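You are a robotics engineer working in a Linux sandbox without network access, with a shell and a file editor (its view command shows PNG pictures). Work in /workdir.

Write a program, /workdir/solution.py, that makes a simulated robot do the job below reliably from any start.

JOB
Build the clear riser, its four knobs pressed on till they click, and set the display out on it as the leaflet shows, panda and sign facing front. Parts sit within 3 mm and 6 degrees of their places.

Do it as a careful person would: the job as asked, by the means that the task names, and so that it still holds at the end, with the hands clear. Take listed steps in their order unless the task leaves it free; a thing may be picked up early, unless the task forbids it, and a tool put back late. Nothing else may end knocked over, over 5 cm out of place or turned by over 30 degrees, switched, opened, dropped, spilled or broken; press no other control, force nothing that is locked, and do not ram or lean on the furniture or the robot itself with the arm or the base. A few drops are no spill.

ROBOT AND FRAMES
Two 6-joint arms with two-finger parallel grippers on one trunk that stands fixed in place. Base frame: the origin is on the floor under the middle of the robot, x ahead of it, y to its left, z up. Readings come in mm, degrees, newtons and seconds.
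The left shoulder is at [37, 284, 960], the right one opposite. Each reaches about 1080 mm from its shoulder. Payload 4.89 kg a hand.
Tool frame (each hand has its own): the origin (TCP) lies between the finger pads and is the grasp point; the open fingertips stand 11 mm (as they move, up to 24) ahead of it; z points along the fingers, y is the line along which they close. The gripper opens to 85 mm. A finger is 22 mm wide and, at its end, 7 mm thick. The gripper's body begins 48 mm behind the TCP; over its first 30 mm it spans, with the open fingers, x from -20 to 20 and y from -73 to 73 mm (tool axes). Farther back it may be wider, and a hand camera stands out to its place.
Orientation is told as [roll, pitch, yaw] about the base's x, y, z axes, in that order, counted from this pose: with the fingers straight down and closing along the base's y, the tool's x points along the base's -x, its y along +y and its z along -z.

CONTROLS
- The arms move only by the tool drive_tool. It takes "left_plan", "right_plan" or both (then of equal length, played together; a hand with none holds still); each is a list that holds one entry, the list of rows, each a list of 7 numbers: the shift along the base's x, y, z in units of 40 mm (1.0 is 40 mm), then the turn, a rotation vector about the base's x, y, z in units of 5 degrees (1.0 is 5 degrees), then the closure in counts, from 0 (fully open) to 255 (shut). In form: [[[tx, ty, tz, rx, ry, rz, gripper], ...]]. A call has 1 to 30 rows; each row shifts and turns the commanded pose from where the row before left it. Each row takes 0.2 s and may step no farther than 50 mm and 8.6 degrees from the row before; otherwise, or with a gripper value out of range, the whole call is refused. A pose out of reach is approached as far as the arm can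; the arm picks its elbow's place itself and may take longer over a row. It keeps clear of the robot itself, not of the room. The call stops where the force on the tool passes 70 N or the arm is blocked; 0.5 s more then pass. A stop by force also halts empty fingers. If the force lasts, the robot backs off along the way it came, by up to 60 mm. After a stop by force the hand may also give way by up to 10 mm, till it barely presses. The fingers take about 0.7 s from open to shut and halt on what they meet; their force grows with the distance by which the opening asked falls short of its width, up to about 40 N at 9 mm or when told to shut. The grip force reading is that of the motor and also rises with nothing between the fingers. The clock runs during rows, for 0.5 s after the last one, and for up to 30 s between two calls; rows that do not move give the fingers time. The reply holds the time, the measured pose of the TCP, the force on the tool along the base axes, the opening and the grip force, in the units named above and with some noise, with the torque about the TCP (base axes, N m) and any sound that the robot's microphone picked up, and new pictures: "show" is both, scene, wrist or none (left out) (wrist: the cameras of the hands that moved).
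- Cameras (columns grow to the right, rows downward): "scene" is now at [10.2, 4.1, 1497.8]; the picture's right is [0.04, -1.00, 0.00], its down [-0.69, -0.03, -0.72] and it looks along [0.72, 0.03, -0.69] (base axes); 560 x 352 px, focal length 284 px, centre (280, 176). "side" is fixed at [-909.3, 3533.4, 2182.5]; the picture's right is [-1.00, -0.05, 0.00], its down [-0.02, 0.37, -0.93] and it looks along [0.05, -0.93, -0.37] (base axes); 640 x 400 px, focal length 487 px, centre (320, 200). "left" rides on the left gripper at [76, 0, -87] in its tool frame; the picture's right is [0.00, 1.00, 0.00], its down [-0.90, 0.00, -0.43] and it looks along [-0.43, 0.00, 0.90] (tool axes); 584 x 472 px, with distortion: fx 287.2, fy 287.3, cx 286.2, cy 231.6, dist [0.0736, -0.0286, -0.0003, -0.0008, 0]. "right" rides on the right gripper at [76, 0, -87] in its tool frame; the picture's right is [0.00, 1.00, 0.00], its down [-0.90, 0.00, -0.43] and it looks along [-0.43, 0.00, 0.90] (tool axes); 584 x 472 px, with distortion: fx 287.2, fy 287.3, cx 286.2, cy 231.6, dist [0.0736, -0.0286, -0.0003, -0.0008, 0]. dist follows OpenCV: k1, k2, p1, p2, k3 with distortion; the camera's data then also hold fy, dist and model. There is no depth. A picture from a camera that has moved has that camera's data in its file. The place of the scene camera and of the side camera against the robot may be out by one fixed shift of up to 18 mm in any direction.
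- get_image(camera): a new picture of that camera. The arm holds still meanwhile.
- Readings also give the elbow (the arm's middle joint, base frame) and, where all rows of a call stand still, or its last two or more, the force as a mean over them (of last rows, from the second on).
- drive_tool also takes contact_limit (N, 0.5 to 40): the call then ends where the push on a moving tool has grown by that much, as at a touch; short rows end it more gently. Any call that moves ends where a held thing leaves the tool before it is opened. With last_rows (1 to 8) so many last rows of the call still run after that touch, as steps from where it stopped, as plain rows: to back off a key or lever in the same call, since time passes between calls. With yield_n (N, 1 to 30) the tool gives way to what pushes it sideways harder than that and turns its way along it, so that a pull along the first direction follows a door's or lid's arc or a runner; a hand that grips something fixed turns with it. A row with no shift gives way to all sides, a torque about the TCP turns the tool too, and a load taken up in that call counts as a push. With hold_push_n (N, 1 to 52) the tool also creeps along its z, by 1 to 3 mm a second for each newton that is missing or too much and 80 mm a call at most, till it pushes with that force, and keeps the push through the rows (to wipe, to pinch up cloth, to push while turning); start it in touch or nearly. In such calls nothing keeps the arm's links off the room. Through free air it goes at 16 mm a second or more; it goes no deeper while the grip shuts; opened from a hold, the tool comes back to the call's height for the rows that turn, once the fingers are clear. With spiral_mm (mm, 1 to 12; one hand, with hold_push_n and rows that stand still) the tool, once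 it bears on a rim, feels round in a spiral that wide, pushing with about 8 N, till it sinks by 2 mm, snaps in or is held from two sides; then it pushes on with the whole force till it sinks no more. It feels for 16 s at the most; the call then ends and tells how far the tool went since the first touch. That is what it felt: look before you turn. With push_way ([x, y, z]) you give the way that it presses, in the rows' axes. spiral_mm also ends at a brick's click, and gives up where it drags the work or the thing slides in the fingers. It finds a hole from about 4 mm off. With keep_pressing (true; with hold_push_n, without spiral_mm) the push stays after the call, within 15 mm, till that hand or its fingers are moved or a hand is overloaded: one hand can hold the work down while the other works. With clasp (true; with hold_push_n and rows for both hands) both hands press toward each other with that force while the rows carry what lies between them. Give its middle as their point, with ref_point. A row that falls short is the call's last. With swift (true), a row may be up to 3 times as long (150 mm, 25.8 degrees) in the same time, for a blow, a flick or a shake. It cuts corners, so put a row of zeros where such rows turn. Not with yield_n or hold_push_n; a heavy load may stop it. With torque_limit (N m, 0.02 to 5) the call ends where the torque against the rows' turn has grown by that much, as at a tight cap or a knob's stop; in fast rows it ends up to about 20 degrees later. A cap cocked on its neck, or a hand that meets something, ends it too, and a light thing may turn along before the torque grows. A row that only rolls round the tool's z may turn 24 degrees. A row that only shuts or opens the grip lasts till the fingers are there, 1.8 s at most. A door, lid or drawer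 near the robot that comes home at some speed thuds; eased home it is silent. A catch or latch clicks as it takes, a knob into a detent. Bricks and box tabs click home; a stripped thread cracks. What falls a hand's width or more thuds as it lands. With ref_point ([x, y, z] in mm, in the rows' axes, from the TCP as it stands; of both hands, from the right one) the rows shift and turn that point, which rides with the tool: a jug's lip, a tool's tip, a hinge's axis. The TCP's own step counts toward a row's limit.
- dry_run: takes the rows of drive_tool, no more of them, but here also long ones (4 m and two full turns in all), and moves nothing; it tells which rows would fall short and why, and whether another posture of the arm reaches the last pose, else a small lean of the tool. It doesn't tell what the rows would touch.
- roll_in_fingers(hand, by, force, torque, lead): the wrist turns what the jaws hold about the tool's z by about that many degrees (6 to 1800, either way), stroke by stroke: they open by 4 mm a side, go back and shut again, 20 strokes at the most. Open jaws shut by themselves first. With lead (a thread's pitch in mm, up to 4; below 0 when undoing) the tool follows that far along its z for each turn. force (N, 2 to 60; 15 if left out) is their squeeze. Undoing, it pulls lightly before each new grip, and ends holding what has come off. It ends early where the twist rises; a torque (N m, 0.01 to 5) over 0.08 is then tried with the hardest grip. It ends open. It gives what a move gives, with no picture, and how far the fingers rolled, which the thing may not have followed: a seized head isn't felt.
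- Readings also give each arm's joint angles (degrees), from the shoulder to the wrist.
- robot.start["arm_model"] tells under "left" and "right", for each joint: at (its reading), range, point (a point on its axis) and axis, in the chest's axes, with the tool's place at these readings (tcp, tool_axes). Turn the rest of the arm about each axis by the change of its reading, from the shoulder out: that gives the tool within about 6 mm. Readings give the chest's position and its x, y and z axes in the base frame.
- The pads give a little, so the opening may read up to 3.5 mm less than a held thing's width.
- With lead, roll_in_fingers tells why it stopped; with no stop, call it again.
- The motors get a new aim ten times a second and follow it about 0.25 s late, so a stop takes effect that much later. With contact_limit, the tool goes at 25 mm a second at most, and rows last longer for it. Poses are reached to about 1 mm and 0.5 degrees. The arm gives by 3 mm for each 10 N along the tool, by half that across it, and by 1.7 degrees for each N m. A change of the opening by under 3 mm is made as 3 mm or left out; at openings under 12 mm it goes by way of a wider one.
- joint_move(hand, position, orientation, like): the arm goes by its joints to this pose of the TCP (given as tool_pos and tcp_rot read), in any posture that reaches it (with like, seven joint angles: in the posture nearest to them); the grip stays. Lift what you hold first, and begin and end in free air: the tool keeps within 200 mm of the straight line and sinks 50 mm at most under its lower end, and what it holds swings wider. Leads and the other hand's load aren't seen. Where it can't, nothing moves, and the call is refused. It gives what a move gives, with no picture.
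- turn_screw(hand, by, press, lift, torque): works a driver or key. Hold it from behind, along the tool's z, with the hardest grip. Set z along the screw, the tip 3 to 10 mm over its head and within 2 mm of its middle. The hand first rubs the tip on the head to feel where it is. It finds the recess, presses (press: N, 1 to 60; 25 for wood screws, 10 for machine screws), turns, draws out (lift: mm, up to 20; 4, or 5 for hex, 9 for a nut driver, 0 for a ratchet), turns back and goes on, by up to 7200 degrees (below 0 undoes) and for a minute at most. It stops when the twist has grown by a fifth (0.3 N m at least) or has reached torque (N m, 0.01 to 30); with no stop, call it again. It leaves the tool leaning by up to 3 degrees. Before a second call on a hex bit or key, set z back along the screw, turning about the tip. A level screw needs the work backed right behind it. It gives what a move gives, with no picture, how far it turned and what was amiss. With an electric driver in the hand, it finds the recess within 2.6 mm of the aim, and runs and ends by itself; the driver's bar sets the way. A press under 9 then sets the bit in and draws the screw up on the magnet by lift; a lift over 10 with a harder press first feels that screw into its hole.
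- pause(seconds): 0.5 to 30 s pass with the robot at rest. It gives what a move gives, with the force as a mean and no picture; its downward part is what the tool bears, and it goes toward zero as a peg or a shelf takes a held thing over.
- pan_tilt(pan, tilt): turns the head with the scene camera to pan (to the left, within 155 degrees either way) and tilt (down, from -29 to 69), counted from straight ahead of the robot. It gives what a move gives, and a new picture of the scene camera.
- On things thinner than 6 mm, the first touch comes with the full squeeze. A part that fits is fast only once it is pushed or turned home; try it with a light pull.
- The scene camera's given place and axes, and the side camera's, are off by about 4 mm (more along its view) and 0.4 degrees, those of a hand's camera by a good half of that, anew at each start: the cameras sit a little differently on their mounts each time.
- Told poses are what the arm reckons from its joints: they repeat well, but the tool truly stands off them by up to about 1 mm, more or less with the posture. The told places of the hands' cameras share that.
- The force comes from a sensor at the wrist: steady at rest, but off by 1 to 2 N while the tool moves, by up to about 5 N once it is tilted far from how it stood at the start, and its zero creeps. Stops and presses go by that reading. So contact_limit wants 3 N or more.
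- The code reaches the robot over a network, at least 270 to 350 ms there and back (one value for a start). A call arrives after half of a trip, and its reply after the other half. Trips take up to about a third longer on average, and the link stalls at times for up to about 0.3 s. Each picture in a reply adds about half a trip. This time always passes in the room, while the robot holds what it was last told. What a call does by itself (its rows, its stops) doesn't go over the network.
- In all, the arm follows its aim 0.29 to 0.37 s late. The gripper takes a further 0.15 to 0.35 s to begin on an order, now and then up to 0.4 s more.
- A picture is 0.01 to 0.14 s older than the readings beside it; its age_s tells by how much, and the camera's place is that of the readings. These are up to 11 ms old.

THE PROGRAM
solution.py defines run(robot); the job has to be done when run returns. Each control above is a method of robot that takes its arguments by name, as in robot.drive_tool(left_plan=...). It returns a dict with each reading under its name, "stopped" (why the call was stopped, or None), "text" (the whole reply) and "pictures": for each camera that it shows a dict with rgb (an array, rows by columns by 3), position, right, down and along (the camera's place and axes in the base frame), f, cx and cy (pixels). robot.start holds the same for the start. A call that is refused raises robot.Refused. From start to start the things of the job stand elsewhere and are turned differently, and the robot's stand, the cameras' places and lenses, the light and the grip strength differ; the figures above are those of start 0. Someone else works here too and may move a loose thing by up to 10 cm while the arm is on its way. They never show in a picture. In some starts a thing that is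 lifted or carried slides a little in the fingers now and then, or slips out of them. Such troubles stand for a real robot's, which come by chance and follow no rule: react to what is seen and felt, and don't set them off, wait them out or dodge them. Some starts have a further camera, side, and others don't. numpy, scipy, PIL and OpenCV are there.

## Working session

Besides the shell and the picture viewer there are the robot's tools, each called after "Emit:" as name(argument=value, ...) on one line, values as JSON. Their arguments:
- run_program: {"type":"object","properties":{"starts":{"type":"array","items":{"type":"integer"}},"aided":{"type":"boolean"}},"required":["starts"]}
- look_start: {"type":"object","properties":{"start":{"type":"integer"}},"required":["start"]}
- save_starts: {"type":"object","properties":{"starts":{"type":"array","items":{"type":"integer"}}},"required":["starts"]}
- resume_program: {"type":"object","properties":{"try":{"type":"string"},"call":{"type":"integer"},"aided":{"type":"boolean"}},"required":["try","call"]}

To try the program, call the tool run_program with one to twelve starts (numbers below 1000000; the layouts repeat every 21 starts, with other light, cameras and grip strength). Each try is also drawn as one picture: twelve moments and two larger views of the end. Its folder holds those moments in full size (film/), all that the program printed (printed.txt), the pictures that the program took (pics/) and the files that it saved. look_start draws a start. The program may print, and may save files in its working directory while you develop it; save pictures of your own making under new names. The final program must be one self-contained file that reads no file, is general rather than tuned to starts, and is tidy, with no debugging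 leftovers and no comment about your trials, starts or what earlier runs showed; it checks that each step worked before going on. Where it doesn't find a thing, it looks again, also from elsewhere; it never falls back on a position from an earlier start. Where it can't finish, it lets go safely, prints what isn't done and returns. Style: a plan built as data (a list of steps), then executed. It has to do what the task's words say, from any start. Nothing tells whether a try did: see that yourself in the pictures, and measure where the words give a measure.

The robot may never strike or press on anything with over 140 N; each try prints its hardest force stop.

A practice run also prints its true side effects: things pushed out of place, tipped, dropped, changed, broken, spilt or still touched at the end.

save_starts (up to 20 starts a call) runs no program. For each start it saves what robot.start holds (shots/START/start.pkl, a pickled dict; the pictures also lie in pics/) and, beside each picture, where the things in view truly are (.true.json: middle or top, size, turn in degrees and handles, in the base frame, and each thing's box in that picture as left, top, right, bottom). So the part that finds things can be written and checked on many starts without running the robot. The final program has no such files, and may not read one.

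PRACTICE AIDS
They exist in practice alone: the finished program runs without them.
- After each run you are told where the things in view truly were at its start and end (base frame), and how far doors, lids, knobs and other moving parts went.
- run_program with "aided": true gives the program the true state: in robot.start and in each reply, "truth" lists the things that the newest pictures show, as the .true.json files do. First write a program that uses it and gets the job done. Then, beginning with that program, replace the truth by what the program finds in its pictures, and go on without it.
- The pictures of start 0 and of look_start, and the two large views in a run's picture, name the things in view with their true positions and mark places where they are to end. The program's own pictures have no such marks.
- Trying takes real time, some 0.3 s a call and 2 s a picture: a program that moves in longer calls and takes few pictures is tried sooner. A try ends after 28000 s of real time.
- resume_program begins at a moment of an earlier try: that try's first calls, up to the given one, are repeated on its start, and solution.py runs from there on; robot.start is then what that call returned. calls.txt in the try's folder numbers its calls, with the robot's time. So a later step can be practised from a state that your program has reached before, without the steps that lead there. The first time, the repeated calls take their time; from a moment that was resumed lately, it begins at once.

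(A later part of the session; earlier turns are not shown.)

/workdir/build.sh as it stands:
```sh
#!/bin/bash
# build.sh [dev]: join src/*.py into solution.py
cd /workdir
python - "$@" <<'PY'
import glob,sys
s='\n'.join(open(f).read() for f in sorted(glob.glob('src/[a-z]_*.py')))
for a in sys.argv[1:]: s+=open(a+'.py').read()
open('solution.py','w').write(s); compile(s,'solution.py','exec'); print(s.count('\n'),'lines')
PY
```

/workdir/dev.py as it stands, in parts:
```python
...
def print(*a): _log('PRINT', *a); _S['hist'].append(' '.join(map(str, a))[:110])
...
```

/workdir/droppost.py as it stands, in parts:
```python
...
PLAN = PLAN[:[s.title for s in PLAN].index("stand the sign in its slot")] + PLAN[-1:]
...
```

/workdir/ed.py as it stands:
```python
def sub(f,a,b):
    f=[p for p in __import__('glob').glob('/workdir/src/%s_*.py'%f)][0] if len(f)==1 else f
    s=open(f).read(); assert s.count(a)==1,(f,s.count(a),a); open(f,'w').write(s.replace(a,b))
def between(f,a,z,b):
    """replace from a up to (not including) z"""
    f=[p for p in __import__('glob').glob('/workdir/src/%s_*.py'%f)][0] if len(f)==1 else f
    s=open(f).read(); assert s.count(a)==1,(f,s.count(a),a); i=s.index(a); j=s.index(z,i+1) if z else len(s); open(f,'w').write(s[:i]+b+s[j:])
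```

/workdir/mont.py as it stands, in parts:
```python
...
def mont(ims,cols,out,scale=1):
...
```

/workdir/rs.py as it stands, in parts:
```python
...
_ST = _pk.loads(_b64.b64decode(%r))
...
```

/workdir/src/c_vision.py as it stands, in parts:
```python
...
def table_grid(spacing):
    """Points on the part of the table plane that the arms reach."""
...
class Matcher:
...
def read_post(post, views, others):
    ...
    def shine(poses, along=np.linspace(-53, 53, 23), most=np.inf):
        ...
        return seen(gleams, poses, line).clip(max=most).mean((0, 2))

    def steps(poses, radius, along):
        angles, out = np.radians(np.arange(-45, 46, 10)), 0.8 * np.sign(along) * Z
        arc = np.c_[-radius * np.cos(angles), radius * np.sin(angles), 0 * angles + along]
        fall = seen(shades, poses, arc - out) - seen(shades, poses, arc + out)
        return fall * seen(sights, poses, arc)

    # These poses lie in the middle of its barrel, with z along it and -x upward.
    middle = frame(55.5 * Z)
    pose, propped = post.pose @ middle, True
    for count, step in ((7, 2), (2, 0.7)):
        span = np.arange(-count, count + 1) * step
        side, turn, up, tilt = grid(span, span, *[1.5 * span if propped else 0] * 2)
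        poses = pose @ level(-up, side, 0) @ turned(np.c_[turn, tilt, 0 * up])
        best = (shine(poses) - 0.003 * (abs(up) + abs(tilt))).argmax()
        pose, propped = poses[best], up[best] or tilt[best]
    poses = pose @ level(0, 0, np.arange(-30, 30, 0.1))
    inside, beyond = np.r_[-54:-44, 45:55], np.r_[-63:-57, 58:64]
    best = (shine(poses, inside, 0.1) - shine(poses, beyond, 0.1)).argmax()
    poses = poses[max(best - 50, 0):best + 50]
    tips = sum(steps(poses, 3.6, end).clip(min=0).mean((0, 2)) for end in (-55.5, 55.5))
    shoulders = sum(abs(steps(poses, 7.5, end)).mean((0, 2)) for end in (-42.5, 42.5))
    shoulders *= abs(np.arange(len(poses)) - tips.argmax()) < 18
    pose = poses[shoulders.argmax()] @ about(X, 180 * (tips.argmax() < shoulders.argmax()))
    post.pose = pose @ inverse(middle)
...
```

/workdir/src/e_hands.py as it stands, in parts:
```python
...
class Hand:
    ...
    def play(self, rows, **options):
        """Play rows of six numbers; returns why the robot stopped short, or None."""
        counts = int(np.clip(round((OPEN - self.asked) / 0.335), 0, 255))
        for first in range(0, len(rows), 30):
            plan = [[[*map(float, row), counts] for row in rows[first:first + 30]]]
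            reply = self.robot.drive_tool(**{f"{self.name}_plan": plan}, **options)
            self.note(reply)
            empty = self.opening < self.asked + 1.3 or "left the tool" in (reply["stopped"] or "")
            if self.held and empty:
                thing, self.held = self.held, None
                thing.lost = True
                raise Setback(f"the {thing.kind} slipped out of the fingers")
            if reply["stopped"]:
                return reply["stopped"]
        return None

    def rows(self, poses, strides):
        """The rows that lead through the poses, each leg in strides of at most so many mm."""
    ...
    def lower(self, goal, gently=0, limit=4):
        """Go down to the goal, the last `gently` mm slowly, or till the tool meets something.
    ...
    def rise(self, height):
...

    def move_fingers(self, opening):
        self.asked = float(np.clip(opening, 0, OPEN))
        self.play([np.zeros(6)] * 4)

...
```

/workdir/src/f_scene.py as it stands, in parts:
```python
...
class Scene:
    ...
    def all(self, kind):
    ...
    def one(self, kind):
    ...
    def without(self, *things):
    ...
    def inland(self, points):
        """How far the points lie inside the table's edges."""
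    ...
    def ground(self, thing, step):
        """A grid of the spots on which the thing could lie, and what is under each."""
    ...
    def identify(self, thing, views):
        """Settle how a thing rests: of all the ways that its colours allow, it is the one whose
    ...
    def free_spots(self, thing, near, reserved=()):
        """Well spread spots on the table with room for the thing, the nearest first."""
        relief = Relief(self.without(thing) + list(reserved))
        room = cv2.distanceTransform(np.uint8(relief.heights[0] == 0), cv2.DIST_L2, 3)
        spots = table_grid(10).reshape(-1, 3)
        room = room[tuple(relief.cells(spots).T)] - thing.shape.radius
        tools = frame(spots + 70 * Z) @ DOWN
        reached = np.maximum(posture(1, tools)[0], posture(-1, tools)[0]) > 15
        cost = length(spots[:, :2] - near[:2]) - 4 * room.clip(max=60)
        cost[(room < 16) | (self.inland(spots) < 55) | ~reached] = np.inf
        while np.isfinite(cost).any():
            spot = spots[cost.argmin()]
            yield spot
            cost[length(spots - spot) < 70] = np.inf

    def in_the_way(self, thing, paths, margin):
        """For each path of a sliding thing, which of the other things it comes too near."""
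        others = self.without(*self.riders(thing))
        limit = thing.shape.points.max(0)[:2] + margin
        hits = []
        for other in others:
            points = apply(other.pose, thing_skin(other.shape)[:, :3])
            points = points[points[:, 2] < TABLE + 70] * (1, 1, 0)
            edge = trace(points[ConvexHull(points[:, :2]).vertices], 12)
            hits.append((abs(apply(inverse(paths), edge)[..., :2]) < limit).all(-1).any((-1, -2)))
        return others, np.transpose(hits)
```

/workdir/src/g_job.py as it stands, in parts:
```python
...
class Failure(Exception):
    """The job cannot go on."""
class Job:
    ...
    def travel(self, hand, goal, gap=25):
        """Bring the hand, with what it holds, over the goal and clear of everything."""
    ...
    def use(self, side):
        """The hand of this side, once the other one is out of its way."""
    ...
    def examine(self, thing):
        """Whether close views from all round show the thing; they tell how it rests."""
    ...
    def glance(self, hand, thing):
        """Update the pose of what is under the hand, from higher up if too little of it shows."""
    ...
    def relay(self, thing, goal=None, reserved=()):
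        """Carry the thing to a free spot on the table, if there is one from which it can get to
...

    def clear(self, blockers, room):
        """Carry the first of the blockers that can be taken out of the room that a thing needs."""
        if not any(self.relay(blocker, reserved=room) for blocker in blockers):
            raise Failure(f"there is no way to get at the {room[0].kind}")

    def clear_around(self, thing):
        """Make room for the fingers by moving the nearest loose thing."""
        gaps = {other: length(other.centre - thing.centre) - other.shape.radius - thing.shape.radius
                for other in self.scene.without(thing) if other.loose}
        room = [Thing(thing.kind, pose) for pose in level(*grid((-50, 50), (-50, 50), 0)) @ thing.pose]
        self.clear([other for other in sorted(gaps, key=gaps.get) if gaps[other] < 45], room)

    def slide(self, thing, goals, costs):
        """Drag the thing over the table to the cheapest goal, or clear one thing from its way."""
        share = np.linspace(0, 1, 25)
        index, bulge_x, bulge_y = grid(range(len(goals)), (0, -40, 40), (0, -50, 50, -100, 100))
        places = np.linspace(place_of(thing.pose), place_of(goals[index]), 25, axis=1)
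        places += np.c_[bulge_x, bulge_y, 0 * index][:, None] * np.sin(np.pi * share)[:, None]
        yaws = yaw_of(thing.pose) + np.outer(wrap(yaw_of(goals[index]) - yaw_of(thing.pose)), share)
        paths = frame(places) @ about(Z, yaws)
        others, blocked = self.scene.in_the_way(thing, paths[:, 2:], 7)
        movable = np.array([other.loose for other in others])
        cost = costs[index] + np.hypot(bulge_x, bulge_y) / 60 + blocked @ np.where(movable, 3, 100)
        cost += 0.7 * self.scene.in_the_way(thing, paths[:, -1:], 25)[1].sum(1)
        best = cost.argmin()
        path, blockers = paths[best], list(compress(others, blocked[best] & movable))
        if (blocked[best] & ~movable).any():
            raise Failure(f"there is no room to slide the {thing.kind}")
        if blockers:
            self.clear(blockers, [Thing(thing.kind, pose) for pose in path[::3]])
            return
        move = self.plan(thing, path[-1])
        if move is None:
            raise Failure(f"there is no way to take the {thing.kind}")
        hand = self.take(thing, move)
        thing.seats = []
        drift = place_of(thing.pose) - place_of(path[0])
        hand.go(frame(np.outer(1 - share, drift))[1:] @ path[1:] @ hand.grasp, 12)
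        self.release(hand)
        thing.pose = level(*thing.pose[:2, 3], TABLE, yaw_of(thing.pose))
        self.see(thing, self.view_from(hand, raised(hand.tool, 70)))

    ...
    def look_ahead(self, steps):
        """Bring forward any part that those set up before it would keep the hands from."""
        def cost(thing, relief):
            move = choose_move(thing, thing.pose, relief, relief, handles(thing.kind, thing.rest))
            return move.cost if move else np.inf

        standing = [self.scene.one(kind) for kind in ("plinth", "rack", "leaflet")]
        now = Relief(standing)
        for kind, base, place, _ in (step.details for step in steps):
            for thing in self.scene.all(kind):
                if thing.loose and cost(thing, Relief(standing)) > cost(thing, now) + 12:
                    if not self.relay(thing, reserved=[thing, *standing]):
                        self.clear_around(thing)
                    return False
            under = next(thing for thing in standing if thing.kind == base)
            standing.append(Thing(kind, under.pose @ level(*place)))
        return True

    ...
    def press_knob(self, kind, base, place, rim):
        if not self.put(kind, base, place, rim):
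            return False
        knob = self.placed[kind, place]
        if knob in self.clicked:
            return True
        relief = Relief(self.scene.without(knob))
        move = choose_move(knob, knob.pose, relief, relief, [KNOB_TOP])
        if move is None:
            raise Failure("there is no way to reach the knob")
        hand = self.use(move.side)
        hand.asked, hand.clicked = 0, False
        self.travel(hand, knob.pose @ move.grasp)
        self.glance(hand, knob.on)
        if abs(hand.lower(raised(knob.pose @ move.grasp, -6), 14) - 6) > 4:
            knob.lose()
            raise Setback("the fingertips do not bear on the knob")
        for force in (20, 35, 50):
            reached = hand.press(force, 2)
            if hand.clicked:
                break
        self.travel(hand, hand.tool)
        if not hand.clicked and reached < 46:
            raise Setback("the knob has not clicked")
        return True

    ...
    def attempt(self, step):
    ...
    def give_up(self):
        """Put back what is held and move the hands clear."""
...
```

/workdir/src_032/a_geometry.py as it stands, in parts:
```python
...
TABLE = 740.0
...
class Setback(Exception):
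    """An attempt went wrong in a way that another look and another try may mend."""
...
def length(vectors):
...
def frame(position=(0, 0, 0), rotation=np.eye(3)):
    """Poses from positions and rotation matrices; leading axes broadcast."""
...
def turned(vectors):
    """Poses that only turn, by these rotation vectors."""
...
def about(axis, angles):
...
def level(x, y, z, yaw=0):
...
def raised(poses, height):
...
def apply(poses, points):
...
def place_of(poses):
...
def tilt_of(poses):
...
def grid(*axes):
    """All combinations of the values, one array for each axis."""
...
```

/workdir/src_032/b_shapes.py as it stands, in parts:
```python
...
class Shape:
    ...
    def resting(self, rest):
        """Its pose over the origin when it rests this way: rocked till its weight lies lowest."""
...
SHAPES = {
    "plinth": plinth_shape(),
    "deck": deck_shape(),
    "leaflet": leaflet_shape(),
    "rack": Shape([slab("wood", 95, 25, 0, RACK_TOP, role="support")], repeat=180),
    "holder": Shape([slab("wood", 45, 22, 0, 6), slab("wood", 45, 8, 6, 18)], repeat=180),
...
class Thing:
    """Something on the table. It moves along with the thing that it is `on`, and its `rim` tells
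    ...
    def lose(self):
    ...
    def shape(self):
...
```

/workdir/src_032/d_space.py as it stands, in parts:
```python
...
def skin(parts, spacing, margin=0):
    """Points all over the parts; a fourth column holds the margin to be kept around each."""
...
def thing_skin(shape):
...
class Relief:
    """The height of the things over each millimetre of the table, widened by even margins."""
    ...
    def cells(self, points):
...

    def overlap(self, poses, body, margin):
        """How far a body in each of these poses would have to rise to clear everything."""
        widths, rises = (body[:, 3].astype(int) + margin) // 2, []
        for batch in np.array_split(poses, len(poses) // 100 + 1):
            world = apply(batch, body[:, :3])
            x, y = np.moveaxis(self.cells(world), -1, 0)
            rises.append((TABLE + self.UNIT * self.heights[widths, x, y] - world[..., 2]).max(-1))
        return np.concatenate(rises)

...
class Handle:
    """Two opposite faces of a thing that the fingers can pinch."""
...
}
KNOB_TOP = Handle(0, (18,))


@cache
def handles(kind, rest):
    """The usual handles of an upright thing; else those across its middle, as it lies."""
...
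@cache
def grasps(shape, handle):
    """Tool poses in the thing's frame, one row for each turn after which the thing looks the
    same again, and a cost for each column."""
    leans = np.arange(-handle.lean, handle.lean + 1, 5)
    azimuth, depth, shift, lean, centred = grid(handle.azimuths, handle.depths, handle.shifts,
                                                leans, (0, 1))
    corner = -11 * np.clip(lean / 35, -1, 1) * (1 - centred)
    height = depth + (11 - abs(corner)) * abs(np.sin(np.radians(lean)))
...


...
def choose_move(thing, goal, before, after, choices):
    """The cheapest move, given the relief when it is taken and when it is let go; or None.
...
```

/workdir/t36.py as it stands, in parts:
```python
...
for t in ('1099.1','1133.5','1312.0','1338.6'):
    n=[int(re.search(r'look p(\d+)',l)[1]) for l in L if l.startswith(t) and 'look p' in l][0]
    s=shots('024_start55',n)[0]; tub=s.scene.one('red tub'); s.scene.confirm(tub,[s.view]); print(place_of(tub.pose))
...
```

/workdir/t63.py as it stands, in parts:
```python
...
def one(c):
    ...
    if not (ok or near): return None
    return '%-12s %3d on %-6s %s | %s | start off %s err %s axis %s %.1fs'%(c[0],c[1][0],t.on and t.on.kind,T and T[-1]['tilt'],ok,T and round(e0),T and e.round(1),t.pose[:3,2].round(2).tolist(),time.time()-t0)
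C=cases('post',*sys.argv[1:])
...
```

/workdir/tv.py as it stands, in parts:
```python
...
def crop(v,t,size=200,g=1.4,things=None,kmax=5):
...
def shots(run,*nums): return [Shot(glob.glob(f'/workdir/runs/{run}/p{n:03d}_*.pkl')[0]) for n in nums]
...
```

```bash
cd /workdir && sed -i "s/t.pose\[:3,2\].round(2).tolist(),time.time()-t0)/'tilt %.1f yaw %.0f'%(tilt_of(t.pose),np.degrees(np.arctan2(t.pose[1,2],t.pose[0,2]))),time.time()-t0)/" t63.py && python t63.py > /tmp/a.txt; cp -r src src_037; python - <<'E'
from ed import *
sub('c','''    pose, propped = post.pose @ middle, True
    for count, step in ((7, 2), (2, 0.7)):
        span = np.arange(-count, count + 1) * step
        side, turn, up, tilt = grid(span, span, *[1.5 * span if propped else 0] * 2)
        poses = pose @ level(-up, side, 0) @ turned(np.c_[turn, tilt, 0 * up])
        best = (shine(poses) - 0.003 * (abs(up) + abs(tilt))).argmax()
        pose, propped = poses[best], up[best] or tilt[best]
''','''    pose, ground = post.pose @ middle, Relief(others)
    for count, step in ((7, 2), (3, 0.7)):
        span = np.arange(-count, count + 1) * step
        side, turn, up, tilt = grid(span, span, 1.5 * span, 1.5 * span)
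        poses = pose @ level(-up, side, 0) @ turned(np.c_[turn, tilt, 0 * up])
        sunk = ground.overlap(poses, np.array([(7.5, 0, z, 0) for z in range(-42, 43, 6)]), 0)
        pose = poses[(shine(poses) - 0.02 * abs(sunk) - 0.003 * abs(tilt_of(poses) - 90)).argmax()]
''')
E
python t63.py > /tmp/b.txt; paste -d'\n' /tmp/a.txt /tmp/b.txt | sed 's/start off //; s/axis //' | awk 'NR%2{a=$0;next}{split($0,p,"|"); print a " ||" p[2] p[3]}' | cut -c1-175
```

```text
021_start9    36 on None   90 | True | 8 err [-0.8 -0.   0.5] tilt 90.0 yaw -92 0.6s || True  8 err [-0.8 -0.   0.5] tilt 90.0 yaw -92 0.6s
021_start9    40 on None   90 | True | 5 err [-1.5  0.1  0.5] tilt 90.0 yaw -92 0.7s || True  5 err [-1.5  0.1  0.5] tilt 90.0 yaw -92 0.6s
023_start11   53 on None   90 | True | 3 err [-1.3  1.5 -0.5] tilt 90.0 yaw -131 0.5s || True  3 err [-1.3  1.5 -0.5] tilt 90.0 yaw -131 0.7s
023_start15   41 on None   90 | True | 2 err [-0.1  0.2 -0.5] tilt 90.0 yaw 168 0.6s || True  2 err [-0.1  0.2 -0.5] tilt 90.0 yaw 168 0.7s
023_start15   53 on None   90 | True | 3 err [ 0.6  0.4 -0.5] tilt 90.0 yaw -92 0.6s || True  3 err [ 0.6  0.4 -0.5] tilt 90.0 yaw -92 0.6s
023_start15   57 on None   75 | True | 11 err [ 0.9 -1.4  4.7] tilt 84.9 yaw 93 0.6s || True  11 err [ 1.6 -2.1  6.7] tilt 86.1 yaw 93 0.6s
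023_start15   68 on None   75 | True | 12 err [ 1.5 -1.6  5.5] tilt 84.9 yaw 93 0.6s || True  12 err [ 1.6 -1.8  6.4] tilt 86.0 yaw 93 0.6s
024_start59   54 on None   90 | True | 17 err [-1.  -0.3 -0.7] tilt 88.8 yaw -83 0.6s || True  17 err [-0.9 -0.3 -0.8] tilt 89.8 yaw -82 0.6s
029_start86   58 on None   90 | True | 12 err [ 1.  -0.2  0.2] tilt 88.0 yaw -30 0.6s || True  12 err [ 0.7  0.  -0.9] tilt 90.0 yaw -29 0.7s
035_start1    45 on plinth 90 | True | 4 err [-0.9  0.9  0.5] tilt 90.0 yaw -170 0.5s || True  4 err [-0.9  0.9  0.5] tilt 90.0 yaw -170 0.6s
037_start5    37 on None   90 | True | 1 err [-1.2 -0.2 -0.5] tilt 90.0 yaw -142 0.6s || True  1 err [-1.2 -0.2 -0.5] tilt 90.0 yaw -142 0.6s
037_start5    49 on plinth 90 | True | 1 err [-1.1 -0.1  0.5] tilt 90.0 yaw -89 0.6s || True  1 err [-1.1 -0.1  0.5] tilt 90.0 yaw -89 0.7s
037_start5    61 on plinth 90 | True | 6 err [-0.6 -1.   0.5] tilt 90.0 yaw -62 0.5s || True  6 err [-0.6 -1.   0.5] tilt 90.0 yaw -62 0.6s
037_start5    65 on None   90 | True | 0 err [-0.7 -0.8  0.5] tilt 90.0 yaw -90 0.6s || True  0 err [-0.7 -0.8  0.5] tilt 90.0 yaw -90 0.7s
037_start5    77 on plinth 90 | True | 3 err [-0.7 -0.3  0.5] tilt 90.0 yaw -94 0.6s || True  3 err [-0.7 -0.3  0.5] tilt 90.0 yaw -94 0.6s
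037_start6    37 on None   90 | True | 12 err [-0.2 -0.7 -1.5] tilt 91.2 yaw 105 0.6s || True  12 err [-0.1 -0.7 -0.8] tilt 90.2 yaw 104 0.7s
037_start7    35 on plinth 90 | True | 3 err [-0.1 -0.9  0.5] tilt 90.0 yaw -94 0.5s || True  3 err [-0.1 -0.9  0.5] tilt 90.0 yaw -94 0.6s
037_start7    45 on None   90 | True | 3 err [ 0.4 -0.6 -0.5] tilt 90.0 yaw 125 0.5s || True  3 err [ 0.4 -0.6 -0.5] tilt 90.0 yaw 125 0.7s
037_start7    60 on plinth 90 | True | 1 err [-0.3 -0.7 -0.5] tilt 90.0 yaw -103 0.6s || True  1 err [-0.3 -0.7 -0.5] tilt 90.0 yaw -103 0.7s
037_start7    72 on None   90 | True | 1 err [-0.5 -0.4  0.5] tilt 90.0 yaw -133 0.5s || True  1 err [-0.5 -0.4  0.5] tilt 90.0 yaw -133 0.7s
037_start7    84 on None   90 | True | 2 err [ 0.3 -0.  -0.5] tilt 90.0 yaw -131 0.5s || True  2 err [ 0.3 -0.  -0.5] tilt 90.0 yaw -131 0.7s
037_start7    94 on plinth 90 | True | 1 err [ 0.5 -1.2 -0.5] tilt 90.0 yaw -85 0.5s || True  1 err [ 0.5 -1.2 -0.5] tilt 90.0 yaw -85 0.7s
037_start8    35 on plinth 90 | True | 2 err [-1.2  0.2  0.5] tilt 90.0 yaw -111 0.6s || True  2 err [-1.2  0.2  0.5] tilt 90.0 yaw -111 0.6s
037_start8    45 on None   90 | True | 17 err [-0.6  0.4  0.2] tilt 89.2 yaw -74 0.5s || True  17 err [-0.6  0.4  0.2] tilt 89.2 yaw -74 0.7s
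037_start8    49 on None   90 | True | 1 err [-0.9  2.   0.5] tilt 90.0 yaw 1 0.6s || True  1 err [-0.9  2.   0.5] tilt 90.0 yaw 1 0.6s
037_start8    61 on plinth 90 | True | 15 err [-1.   0.1 -0.4] tilt 88.8 yaw -116 0.5s || True  15 err [-0.9  0.1  0.5] tilt 89.8 yaw -116 0.6s
037_start8    73 on None   90 | True | 8 err [-0.7  1.4 -1.6] tilt 95.8 yaw -96 0.6s || True  8 err [-1.1  0.5  0.2] tilt 89.9 yaw -97 0.6s
037_start9    35 on None   90 | True | 18 err [-0.8  0.7 -2.4] tilt 95.4 yaw -54 0.5s || True  18 err [-0.3  0.  -0.9] tilt 90.5 yaw -54 0.6s
037_start9    39 on None   90 | True | 1 err [-0.3 -0.1 -0.5] tilt 90.0 yaw -89 0.5s || True  1 err [-0.3 -0.1 -0.5] tilt 90.0 yaw -89 0.6s
037_start9    49 on None   90 | True | 5 err [-1.   0.5 -1.2] tilt 79.0 yaw -110 0.5s || True  5 err [-0.9  0.8 -0.1] tilt 79.9 yaw -110 0.6s
037_start9    59 on None   90 | True | 17 err [-0.4 -0.2 -0.9] tilt 89.4 yaw -74 0.5s || True  17 err [-0.4 -0.2 -0.8] tilt 90.5 yaw -74 0.6s
037_start9    63 on None   90 | True | 0 err [ 0.  -0.   0.5] tilt 90.0 yaw -90 0.6s || True  0 err [ 0.  -0.   0.5] tilt 90.0 yaw -90 0.6s
037_start9    77 on plinth 90 | True | 1 err [-0.1 -1.  -0.5] tilt 90.0 yaw -84 0.6s || True  1 err [-0.1 -1.  -0.5] tilt 90.0 yaw -84 0.6s
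037_start9    81 on None   90 | True | 0 err [-0.7 -0.4  0.5] tilt 90.0 yaw -90 0.5s || True  0 err [-0.7 -0.4  0.5] tilt 90.0 yaw -90 0.6s
```

```bash
cd /workdir && cat > t64.py <<'E'
from t51 import *
run,n=sys.argv[1],int(sys.argv[2])
S=shots(run,*range(n,n+4)); sc=S[-1].scene; V=[s.view for s in S]
T=[o for s in S for o in s.truth if 'post' in o['name'] and 'block' not in o['name'] and o.get('tilt',0)>45][-1]
t=min(sc.all('post'),key=lambda t:length(t.centre-T['centre'])); print(t.centre,tilt_of(t.pose),T['centre'],T['tilt']); sc.identify(t,V); print(t.centre,tilt_of(t.pose),place_of(sc.one('plinth').pose))
mont([crop(v,t,400,things=[t,sc.one('plinth')]) for v in V],4,'v/a.png')
E
python t64.py 023_start15 57
```

```text
[ 780.  -170.   747.5] 89.99999999999999 [779.0, -168.0, 758.0] 75
[ 780.6 -170.1  764.7] 86.10536441578581 [804.8  57.4 740. ]
```

View /workdir/v/a.png

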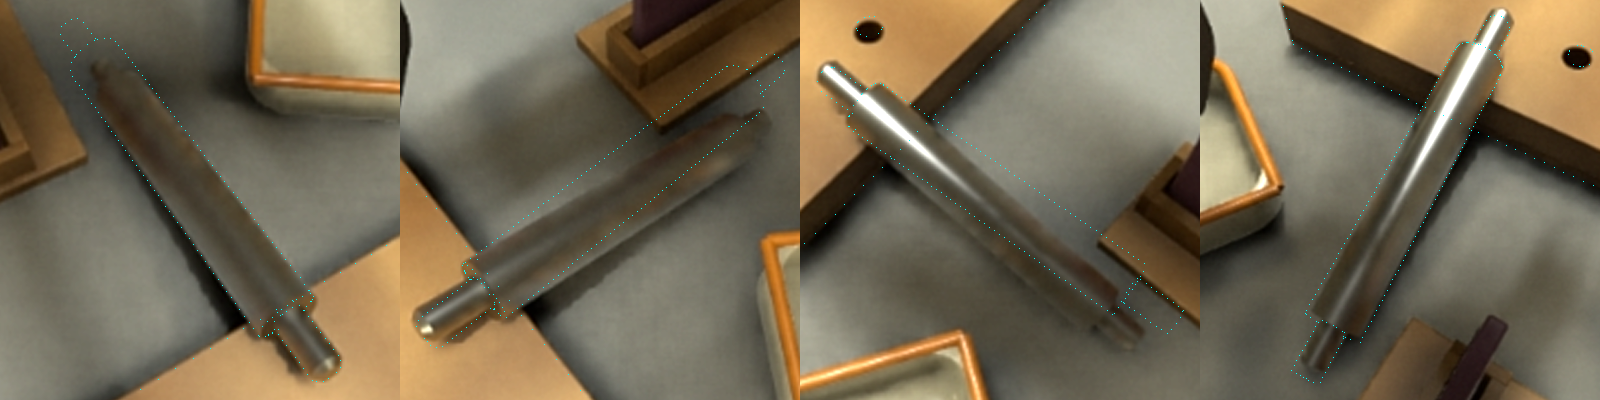

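```bash
cd /workdir && python - <<'E'
from ed import *
sub('c','''        sunk = ground.overlap(poses, np.array([(7.5, 0, z, 0) for z in range(-42, 43, 6)]), 0)
        pose = poses[(shine(poses) - 0.02 * abs(sunk) - 0.003 * abs(tilt_of(poses) - 90)).argmax()]
''','''        unrest = sum(abs(ground.overlap(poses, half, 0)) for half in halves)
        pose = poses[(shine(poses) - 0.012 * unrest - 0.002 * abs(tilt_of(poses) - 90)).argmax()]
''')
sub('c','''    # These poses lie in the middle of its barrel, with z along it and -x upward.
    middle = frame(55.5 * Z)
''','''    # These poses lie in the middle of its barrel, with z along it and -x upward.
    # The underside of each half has to bear on something.
    middle = frame(55.5 * Z)
    halves = [np.array([(7.5 if z < 43 else 3.6, 0, end * z, 0) for z in range(0, 55, 3)])
              for end in (-1, 1)]
''')
E
python t63.py > /tmp/c.txt; paste -d'\n' /tmp/b.txt /tmp/c.txt | sed 's/start off //; s/axis //; s/ [0-9.]*s$//' | awk 'NR%2{a=$0;next} a!=$0{split($0,p,"|"); print a " ||" p[2] p[3]}' | cut -c1-175; wc -l /tmp/b.txt /tmp/c.txt; tail -1 /tmp/c.txt
```

```text
023_start15   57 on None   75 | True | 11 err [ 1.6 -2.1  6.7] tilt 86.1 yaw 93 || True  11 err [-0.3  0.   0.4] tilt 76.1 yaw 91
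023_start15   68 on None   75 | True | 12 err [ 1.6 -1.8  6.4] tilt 86.0 yaw 93 || True  12 err [-0.5 -0.1 -0.2] tilt 75.1 yaw 91
037_start8    45 on None   90 | True | 17 err [-0.6  0.4  0.2] tilt 89.2 yaw -74 || True  17 err [-0.6  0.3 -0.9] tilt 90.3 yaw -74
037_start8    73 on None   90 | True | 8 err [-1.1  0.5  0.2] tilt 89.9 yaw -97 || True  8 err [-1.1  0.6  0.3] tilt 90.8 yaw -97
037_start9    49 on None   90 | True | 5 err [-0.9  0.8 -0.1] tilt 79.9 yaw -110 || True  5 err [-0.9  0.7 -0.1] tilt 80.1 yaw -110
  34 /tmp/b.txt
  34 /tmp/c.txt
  68 total
037_start9    81 on None   90 | True | start off 0 err [-0.7 -0.4  0.5] axis tilt 90.0 yaw -90 0.7s
```

```bash
cd /workdir && for f in runs/0{2[4-9],3[0-3]}_*/log.txt; do grep -q FUMBLE $f && continue; n=$(grep -c "slipped out" $f); e=$(grep PRINT $f | grep -v GRADE | tail -1 | cut -c14-75); k=$(grep -o "the [a-z ]* slipped out" $f | sed 's/.*the //; s/ slipped out//' | tr '\n' ','); [ $n -gt 0 -o "${e:0:3}" != "The" ] && echo $(dirname $f | cut -c6-) $k "|" $e; done; ls -d runs/0{2[4-9],3[0-3]}_* | wc -l
```

```text
024_start45 yellow tin,green tub, | The riser is built and the display is set out.
024_start47 |
024_start49 |
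024_start50 |
024_start52 | Stopped: there is no room to slide the deck. Not done: slide t
024_start54 panda, | Stopped: the panda is nowhere to be seen. Not done: set the pa
024_start55 plinth, | The riser is built and the display is set out.
024_start57 post,knob, | The riser is built and the display is set out.
024_start59 post, | Stopped: there is no way to get at the post. Not done: stand p
024_start61 knob, | The riser is built and the display is set out.
025_start63 | Stopped: too many attempts. Not done: lay truffle 1 in the dis
025_start65 panda, | The riser is built and the display is set out.
025_start67 sign, | Stopped: the sign is nowhere to be seen. Not done: stand the s
025_start68 knob,truffle, | The riser is built and the display is set out.
025_start73 | Stopped: too many attempts. Not done: lay truffle 1 in the dis
025_start79 knob,panda, | Stopped: the panda is nowhere to be seen. Not done: set the pa
026_start63 | probe 0 35 open 19.6 tip above floor 15.8 [-0.3 -0.1 1.1]
027_start63 | test 7 3 30 w 21.3 21.3 held err [ 0.2 0.6 -0.2] yaw -0.0 til
028_start79 | done
029_start84 sign, | The riser is built and the display is set out.
029_start85 panda,panda,truffle, | The riser is built and the display is set out.
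029_start86 post,panda, | Stopped: there is no way to get at the panda. Not done: set th
029_start88 sign, | The riser is built and the display is set out.
029_start91 sign,truffle, | The riser is built and the display is set out.
029_start95 panda, | Stopped: the panda is nowhere to be seen. Not done: set the pa
030_start65 | test deep30 the fingers met something above the panda
030_start79 | test deep30 the fingers met something above the panda
030_start85 | test deep30 the fingers met something above the panda
030_start86 | test deep30 the fingers met something above the panda
031_start65 panda, | test deep30 w 49.0 49.0 Fz 0.4 | taken err [ 0.1 1.4 -0.5] ya
031_start79 | test deep30 w 49.2 49.2 Fz 0.5 | taken err [ 0.5 1. -0.5] ya
031_start85 panda,panda, | test deep30 w 48.7 40.0 Fz 1.2 | taken err [ 0.4 0.9 -0.5] ya
031_start86 panda, | test side the panda is nowhere to be seen
032_start101 sign, | The riser is built and the display is set out.
032_start102 plinth, | The riser is built and the display is set out.
032_start105 yellow tin,knob, | The riser is built and the display is set out.
032_start96 yellow tin,knob,truffle, | The riser is built and the display is set out.
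032_start97 panda, | The riser is built and the display is set out.
032_start98 knob,green tub,green tub,truffle, | The riser is built and the display is set out.
033_start112 | Stopped: too many attempts. Not done: press knob 1 till it cli
033_start113 knob, | The riser is built and the display is set out.
033_start114 knob, | The riser is built and the display is set out.
033_start116 knob, | The riser is built and the display is set out.
033_start117 knob, | The riser is built and the display is set out.
033_start118 green tub,red tub, | The riser is built and the display is set out.
71
```

```bash
cd /workdir && python - <<'E'
from ed import *
between('g','    def clear(self, blockers, room):','    def slide(self','''    def clear(self, blockers, room):
        """Carry one of the blockers out of the room that a thing needs; tells whether it could."""
        return any(self.relay(blocker, reserved=room) for blocker in blockers)

    def clear_around(self, thing):
        """Make room for the fingers: move the nearest loose thing, or else draw this one clear."""
        gaps = {other: length(other.centre - thing.centre) - other.shape.radius - thing.shape.radius
                for other in self.scene.without(thing) if other.loose}
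        near = [other for other in sorted(gaps, key=gaps.get) if gaps[other] < 45]
        room = [Thing(thing.kind, pose) for pose in level(*grid((-50, 50), (-50, 50), 0)) @ thing.pose]
        if not self.clear(near, room):
            self.touch(thing).drag(15 * self.scene.way_out(thing))
            self.examine(thing)

    def touch(self, thing):
        """Set the shut fingertips of a hand on top of the thing."""
        relief = Relief(self.scene.without(thing))
        move = choose_move(thing, thing.pose, relief, relief, [top_of(thing.kind, thing.rest)])
        if move is None:
            raise Failure(f"there is no way to get at the {thing.kind}")
        hand = self.use(move.side)
        hand.asked = 0
        self.travel(hand, thing.pose @ move.grasp)
        if thing.rim:
            self.glance(hand, thing.on)
        if abs(hand.lower(raised(thing.pose @ move.grasp, -8), 16) - 8) > (4 if thing.rim else 7.5):
            thing.lose()
            raise Setback(f"the fingertips do not bear on the {thing.kind}")
        return hand

''')
sub('g','''        if (blocked[best] & ~movable).any():
            raise Failure(f"there is no room to slide the {thing.kind}")
        if blockers:
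            self.clear(blockers, [Thing(thing.kind, pose) for pose in path[::3]])
            return
''','''        if blocked[best].any():
            room = [Thing(thing.kind, pose) for pose in path[::3]]
            if (blocked[best] & ~movable).any() or not self.clear(blockers, room):
                raise Failure(f"there is no room to slide the {thing.kind}")
            return
''')
between('g','''        relief = Relief(self.scene.without(knob))
''','''        for force in (20, 35, 50):''','''        hand = self.touch(knob)
        hand.clicked = False
''')
sub('d','''KNOB_TOP = Handle(0, (18,))

''','''
''')
sub('d','''@cache
def grasps(shape, handle):''','''@cache
def top_of(kind, rest):
    """Where the shut fingertips can bear on the middle of a thing."""
    body = apply(SHAPES[kind].resting(rest), skin(SHAPES[kind].parts, 1)[:, :3])
    height = body[length(body[:, :2]) < 8, 2].max()
    azimuths = (0,) if rest == "upright" else tuple(range(0, 360, 45))
    return Handle(0, (height,), azimuths, shifts=(0, 5), rest=rest)


@cache
def grasps(shape, handle):''')
sub('e','''    def move_fingers(self, opening):''','''    def drag(self, shift):
        """Draw what is under the fingertips along with a light press, and lift them off it."""
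        self.play(self.rows([frame(shift) @ self.tool], 2), hold_push_n=5, push_way=[0, 0, -1])
        self.rise(30)

    def move_fingers(self, opening):''')
sub('f','''    def in_the_way(self''','''    def way_out(self, thing):
        """The level direction in which the thing gains the most room."""
        body = apply(thing.pose, thing_skin(thing.shape)[:, :3])
        relief = Relief(self.without(thing))
        ways = about(Z, np.arange(0, 360, 15))[:, :3, 0]
        paths = body + ways[:, None, None] * np.array([5, 15, 30])[:, None, None]
        room = np.minimum(relief.room(paths, body[:, 2].min() + 3), self.inland(paths))
        return ways[(room.clip(max=25) - 100 * (room <= 0)).mean((1, 2)).argmax()]

    def in_the_way(self''')
sub('f','''        relief = Relief(self.without(thing) + list(reserved))
        room = cv2.distanceTransform(np.uint8(relief.heights[0] == 0), cv2.DIST_L2, 3)
        spots = table_grid(10).reshape(-1, 3)
        room = room[tuple(relief.cells(spots).T)] - thing.shape.radius
''','''        spots = table_grid(10).reshape(-1, 3)
        room = Relief(self.without(thing) + list(reserved)).room(spots) - thing.shape.radius
''')
sub('d','''    def overlap(self, poses, body, margin):''','''    def room(self, points, floor=TABLE):
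        """How far the points are, seen from above, from anything that is higher than the floor."""
        free = np.uint8(TABLE + self.UNIT * self.heights[0] <= floor)
        x, y = np.moveaxis(self.cells(points), -1, 0)
        return cv2.distanceTransform(free, cv2.DIST_L2, 3)[x, y]

    def overlap(self, poses, body, margin):''')
E
grep -n "def press_knob" -A22 src/g_job.py; grep -l "no way to get at" runs/*/log.txt | while read f; do echo $(dirname $f) $(grep -o "no way to get at the [a-z ]*" $f | sort | uniq | tr '\n' ';'); done
```

```text
468:    def press_knob(self, kind, base, place, rim):
469-        if not self.put(kind, base, place, rim):
470-            return False
471-        knob = self.placed[kind, place]
472-        if knob in self.clicked:
473-            return True
474-        hand = self.touch(knob)
475-        hand.clicked = False
476-        for force in (20, 35, 50):
477-            reached = hand.press(force, 2)
478-            if hand.clicked:
479-                break
480-        self.travel(hand, hand.tool)
481-        if not hand.clicked and reached < 46:
482-            raise Setback("the knob has not clicked")
483-        return True
484-
485-    def check_posts(self, steps):
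486-        """Look at the posts again, for a jolt may unseat one, and put right any that need it."""
487-        if not all(self.inspect(post) for post in self.scene.all("post")):
488-            raise Setback("a post has left its hole")
489-        return all(step.action(self, *step.details) for step in steps)
490-
runs/023_start17 no way to get at the green tub;
runs/023_start27 no way to get at the knob;
runs/024_start59 no way to get at the post;
runs/029_start86 no way to get at the panda;
runs/037_start6 no way to get at the post;
```

```bash
cd /workdir && python - <<'E'
from ed import *
sub('g','''        hand.asked = 0
        self.travel(hand, thing.pose @ move.grasp)''','''        hand.asked, hand.clicked = 0, False
        self.travel(hand, thing.pose @ move.grasp)''')
sub('g','''        hand = self.touch(knob)
        hand.clicked = False
''','''        hand = self.touch(knob)
''')
E
cat > t65.py <<'E'
from tv import *
import re
ims=[]
for run,kind in (('023_start17','green tub'),('023_start27','knob'),('024_start59','post'),('029_start86','panda'),('037_start6','post')):
    L=open(f'runs/{run}/log.txt').read().split('no way to get at the '+kind)[0]
    last=re.findall(r'identify %s True.*?\[(.*?)\]'%kind,L)[-1]; before=L[:L.rindex(last)]
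    n=int(re.findall(r'look p(\d+)',L)[-1]); m=int(re.findall(r'look p(\d+)',before)[-1])
    S=shots(run,*range(m-3,m+1)); sc=S[-1].scene; t=min(sc.all(kind),key=lambda t:length(place_of(t.pose)-np.array(last.split(),float))); sc.identify(t,[s.view for s in S])
    t0=time.time(); r=Relief(sc.without(t)); mv=choose_move(t,t.pose,r,r,[top_of(t.kind,t.rest)]); w=sc.way_out(t)
    print(run,'pics',m,n,t.rest,t.centre,'top',top_of(t.kind,t.rest).depths,mv and (round(mv.cost,1),mv.side,place_of(t.pose@mv.grasp)),w.round(2).tolist(),'%.1fs'%(time.time()-t0))
    R=Relief(sc.things).heights[0]*Relief.UNIT; im=cv2.cvtColor((np.sqrt(R/130).clip(0,1)*255).astype(np.uint8),8); c=r.cells(t.centre)
    cv2.arrowedLine(im,(int(c[1]),int(c[0])),(int(c[1]+30*w[1]),int(c[0]+30*w[0])),(0,0,255),1)
    ims.append(cv2.resize(np.pad(im,((100,100),(0,0),(0,0)))[c[0]:c[0]+200,c[1]-100:c[1]+100][::-1,::-1],(320,320),interpolation=0))
mont(ims,5,'v/a.png')
E
python t65.py
```

```text
Traceback (most recent call last):
  File "/workdir/t65.py", line 6, in <module>
    last=re.findall(r'identify %s True.*?\[(.*?)\]'%kind,L)[-1]; before=L[:L.rindex(last)]
         ~~~~~~~~~~~~~~~~~~~~~~~~~~~~~~~~~~~~~~~~~~~~~~~~~~^^^^
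IndexError: list index out of range
```

```bash
cd /workdir && grep -B12 "no way to get at" runs/023_start17/log.txt | cut -c1-140 | tail -8; sed -i "s/(('023_start17','green tub'),/(/" t65.py && python t65.py
```

```text
1662.6   confirm deck True n 196 share 0.90 like 1.00 [838.8  39.4 845. ] -89.5 err [-0.2  0.4  0. ] yaw -0.5 tilt 0.0/0
1662.6   confirm red tub True n 263 share 0.91 like 0.68 [835.6  82.6 850. ] 90.9 err [-0.4 -0.4 -0. ] yaw -0.1 tilt 0.0/0
1662.6   confirm panda True n 247 share 0.62 like 0.67 [835.7  10.9 850. ] -89.3 err [ 0.7 -0.1 -0.5] yaw 0.7 tilt 0.0/0
1662.6   confirm dish True n 155 share 0.89 like 0.97 [835.7 -63.6 850. ] -88.7 err [-0.3  0.4  0. ] yaw 0.3 tilt 0.0/0
1662.6   confirm truffle True n 52 share 0.75 like 0.70 [864.9 -63.2 854. ] 1.3 err [-0.1 -0.2 -0.3] yaw 0.0 tilt 0.0/0
1662.6   confirm truffle True n 44 share 0.72 like 0.74 [835.6 -63.1 854. ] 16.3 err [-0.4 -0.1 -0.3] yaw 0.0 tilt 0.0/0
1662.6   confirm truffle True n 67 share 0.80 like 0.72 [806.5 -63.7 854. ] 16.3 err [-0.5  0.3 -0.3] yaw -0.0 tilt 0.0/0
1662.6 PRINT FAILED look the display over Failure('there is no way to get at the green tub')
023_start27 pics 167 167 lying 0 [972.6 155.9 750. ] top (np.float64(19.981022744105374),) (np.float64(6.9), 1, array([971.9, 157.5, 786.2])) [0.71, 0.71, 0.0] 0.4s
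024_start59 pics 57 57 lying 0 [1021.1  279.7  747.2] top (np.float64(14.99975439396546),) (np.float64(1.4), 1, array([1000.8,  277.1,  774.6])) [-0.97, -0.26, 0.0] 0.4s
029_start86 pics 131 131 lying 315 [ 875.5 -243.7  760.5] top (np.float64(43.393124069676986),) (np.float64(1.0), -1, array([ 875.6, -244.3,  808.5])) [-0.0, -1.0, 0.0] 1.9s
037_start6 pics 40 50 lying 0 [900.9 199.3 747.2] top (np.float64(14.99975439396546),) (np.float64(4.2), 1, array([906.5, 200.9, 783.1])) [0.26, -0.97, 0.0] 0.3s
```

View /workdir/v/a.png

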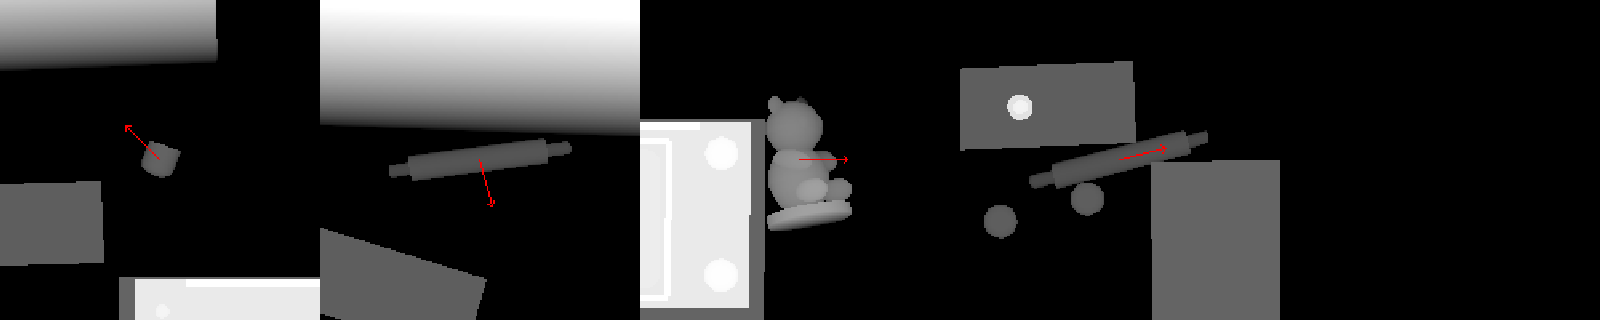

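```bash
cd /workdir && python - <<'E'
from ed import *
between('f','    def way_out(self','    def in_the_way','''    def way_out(self, thing):
        """The direction in which the thing soonest gets to where it can be taken; or None."""
        relief, ways = Relief(self.without(thing)), []
        body = apply(thing.pose, thing_skin(thing.shape)[:, :3])
        for way, far in product(about(Z, np.arange(0, 360, 20))[:, :3, 0], (15, 40, 80)):
            path = body + np.linspace(5, far, 6)[:, None, None] * way
            blocked = np.mean(relief.room(path, body[:, 2].min() + 3) == 0)
            there = Thing(thing.kind, frame(far * way) @ thing.pose)
            if blocked < 0.04 and self.inland(there.centre) > 30:
                ways.append((grasp_cost(there, relief) + far / 5 + 300 * blocked, way))
        cost, way = min(ways, key=lambda entry: entry[0], default=(np.inf, None))
        return way if np.isfinite(cost) else None

''')
open('src/d_space.py','a').write('''

def grasp_cost(thing, relief):
    """How awkward it is to take the thing where it is; infinite if it cannot be taken."""
    move = choose_move(thing, thing.pose, relief, relief, handles(thing.kind, thing.rest))
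    return move.cost if move else np.inf
''')
sub('g','''        def cost(thing, relief):
            move = choose_move(thing, thing.pose, relief, relief, handles(thing.kind, thing.rest))
            return move.cost if move else np.inf

''','')
sub('g','''                if thing.loose and cost(thing, Relief(standing)) > cost(thing, now) + 12:''','''                if thing.loose and grasp_cost(thing, Relief(standing)) > grasp_cost(thing, now) + 12:''')
sub('g','''        if not self.clear(near, room):
            self.touch(thing).drag(15 * self.scene.way_out(thing))
            self.examine(thing)
''','''        if self.clear(near, room):
            return
        way = self.scene.way_out(thing)
        if way is None:
            raise Failure(f"there is no way to get at the {thing.kind}")
        self.touch(thing).drag(18 * way)
        self.examine(thing)
''')
sub('g','''            raise Failure(f"there is no way to get at the {thing.kind}")
        hand = self.use(move.side)
        hand.asked, hand.clicked''','''            raise Failure(f"there is no way to reach the {thing.kind}")
        hand = self.use(move.side)
        hand.asked, hand.clicked''')
E
sed -i 's/w=sc.way_out(t)/w=sc.way_out(t); w=0*X if w is None else w/' t65.py; python t65.py; cat rs.py; cat x10.py
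```

```text
023_start27 pics 167 167 lying 0 [972.6 155.9 750. ] top (np.float64(19.981022744105374),) (np.float64(6.9), 1, array([971.9, 157.5, 786.2])) [0.17, 0.98, 0.0] 2.0s
024_start59 pics 57 57 lying 0 [1021.1  279.7  747.2] top (np.float64(14.99975439396546),) (np.float64(1.4), 1, array([1000.8,  277.1,  774.6])) [-0.94, -0.34, 0.0] 1.4s
029_start86 pics 131 131 lying 315 [ 875.5 -243.7  760.5] top (np.float64(43.393124069676986),) (np.float64(1.0), -1, array([ 875.6, -244.3,  808.5])) [0.17, -0.98, 0.0] 6.0s
037_start6 pics 40 50 lying 0 [900.9 199.3 747.2] top (np.float64(14.99975439396546),) (np.float64(4.2), 1, array([906.5, 200.9, 783.1])) [0.0, 0.0, 0.0] 0.9s
"""rs.py RUN PICTURE [extra ...]: dev build that restores the job's state of that picture; prints the call to resume at"""
import sys,glob,pickle,base64,os,re
run,n=sys.argv[1],int(sys.argv[2]); f=glob.glob(f'/workdir/runs/{run}/p{n:03d}_*.pkl')[0]
d=pickle.load(open(f,'rb'))
st={k:d.get(k) for k in ('things','sides','held','grasp','step','placed','handle','asked','lenses','clicked')}; st['hand']=f[-5]
os.system('./build.sh dev')
open('solution.py','a').write('''
import base64 as _b64
_ST = _pk.loads(_b64.b64decode(%r))
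def _restore(robot):
    robot.start = robot.pause(seconds=0.5); job = Job(robot); _S['job'] = job; job.scene.sides = _ST['sides']
    T = job.scene.things = [Thing(k, p, lost=l) for k, p, o, r, l, pl in _ST['things']]
    at = lambda i: None if i is None else T[i]
    for t, e in zip(T, _ST['things']):
        t.attach(at(e[2]))
        if e[5]: t.rim, t.measured, t.seats = *e[5][:2], [Seat(at(b), p, r) for b, p, r in e[5][2]]
        elif t.on: t.rim = {'post': 13, 'sign': 12, 'deck': 15, 'knob': 8.5}.get(t.kind, 14 * ('tin' in t.kind))
    for h in job.hands.values():
        h.lens.error, h.lens.grey = _ST['lenses'][h.name[0]]; h.asked = h.opening
        if h.name[0] == _ST['hand'] and _ST['held'] is not None:
            h.held, h.grasp, h.asked, h.handle = T[_ST['held']], _ST['grasp'], _ST['asked'], Handle(**_ST['handle'])
    job.placed = {k: T[i] for k, i in (_ST['placed'] or {}).items()}; job.clicked = {T[i] for i in _ST['clicked'] or []}
    return job
def _extra(job, robot): pass
def _run(robot):
    job = _restore(robot)
    if _extra(job, robot): return
    for step in PLAN[[s.title for s in PLAN].index(_ST['step']):]:
        try: job.attempt(step)
        except Failure as f: job.give_up(); print('Stopped', f); return
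    print('done')
'''%base64.b64encode(pickle.dumps(st)).decode()+''.join(open(a+'.py').read() for a in sys.argv[3:]))
print('resume at call',d['call'],d['step'])

def _extra(job, robot):
    for step in PLAN[[s.title for s in PLAN].index(_ST['step']):]:
        try: job.attempt(step)
        except Failure as f: job.give_up(); print('Stopped', f); return True
        if step.title.startswith('press knob 4'): return True
```

```bash
cd /workdir && cat > x11.py <<'E'
def _extra(job, robot):
    step = PLAN[[s.title for s in PLAN].index(_ST['step'])]
    for t in job.scene.things:
        if t.lies: t.lose()
    try: job.attempt(step); print('done')
    except Failure as f: job.give_up(); print('Stopped', f)
    return True
E
python rs.py 037_start6 50 x11
```

```text
2207 lines
resume at call 137 stand post 1 in the plinth
```

Emit:
resume_program(try="037_start6", call=137, aided=true)

```text
start 6: the program ran to its end; ended at 550 s after 54 calls; force stops 0; side effects: none; picture: runs/038_start6/film.png
truly, at the start (base frame, mm): riser plinth middle [885.0, -33.0, 756.0], turned -87.0 degrees; riser post middle [930.0, 358.0, 801.0], turned -88.0 degrees; riser post middle [931.0, 310.0, 801.0], turned -88.0 degrees; riser post middle [933.0, 262.0, 801.0], turned -88.0 degrees; riser post middle [934.0, 214.0, 801.0], turned -88.0 degrees; clear riser deck middle [672.0, -51.0, 755.0], turned -89.0 degrees; small cocoa tub middle [841.0, -503.0, 784.0], turned 95.0 degrees; small cocoa tub middle [850.0, -407.0, 784.0], turned -45.0 degrees; panda ornament middle [813.0, -302.0, 780.0], turned -164.0 degrees; oblong sweet dish middle [958.0, -344.0, 750.0], turned -30.0 degrees; foil truffle middle [699.0, -500.0, 750.0], turned 53.0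 degrees; foil truffle middle [731.0, -312.0, 750.0], turned -170.0 degrees; foil truffle middle [777.0, -383.0, 750.0], turned 49.0 degrees; roast sample tin middle [737.0, 443.0, 771.0], turned -21.0 degrees; roast sample tin middle [761.0, 272.0, 771.0], turned 4.0 degrees; roast sample tin middle [680.0, 369.0, 771.0], turned 160.0 degrees
truly, at the end (base frame, mm): riser plinth middle [807.0, -11.0, 756.0], turned -89.0 degrees; riser post middle [928.0, 370.0, 801.0], turned -88.0 degrees; riser post middle [930.0, 322.0, 801.0], turned -88.0 degrees; riser post middle [931.0, 275.0, 801.0], turned -88.0 degrees; riser post middle [878.0, 153.0, 803.0], turned -120.0 degrees; clear riser deck middle [622.0, -52.0, 755.0], turned -90.0 degrees; small cocoa tub middle [841.0, -503.0, 784.0], turned 95.0 degrees; small cocoa tub middle [850.0, -407.0, 784.0], turned -45.0 degrees; panda ornament middle [813.0, -302.0, 780.0], turned -164.0 degrees; oblong sweet dish middle [958.0, -344.0, 750.0], turned -30.0 degrees; foil truffle middle [699.0, -500.0, 750.0], turned 53.0 degrees; foil truffle middle [731.0, -312.0, 750.0], turned -170.0 degrees; foil truffle middle [777.0, -383.0, 750.0], turned 49.0 degrees; roast sample tin middle [737.0, 443.0, 771.0], turned -21.0 degrees; roast sample tin middle [761.0, 272.0, 771.0], turned 4.0 degrees; roast sample tin middle [680.0, 369.0, 771.0], turned 160.0 degrees
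0 setbacks; ['done']
```

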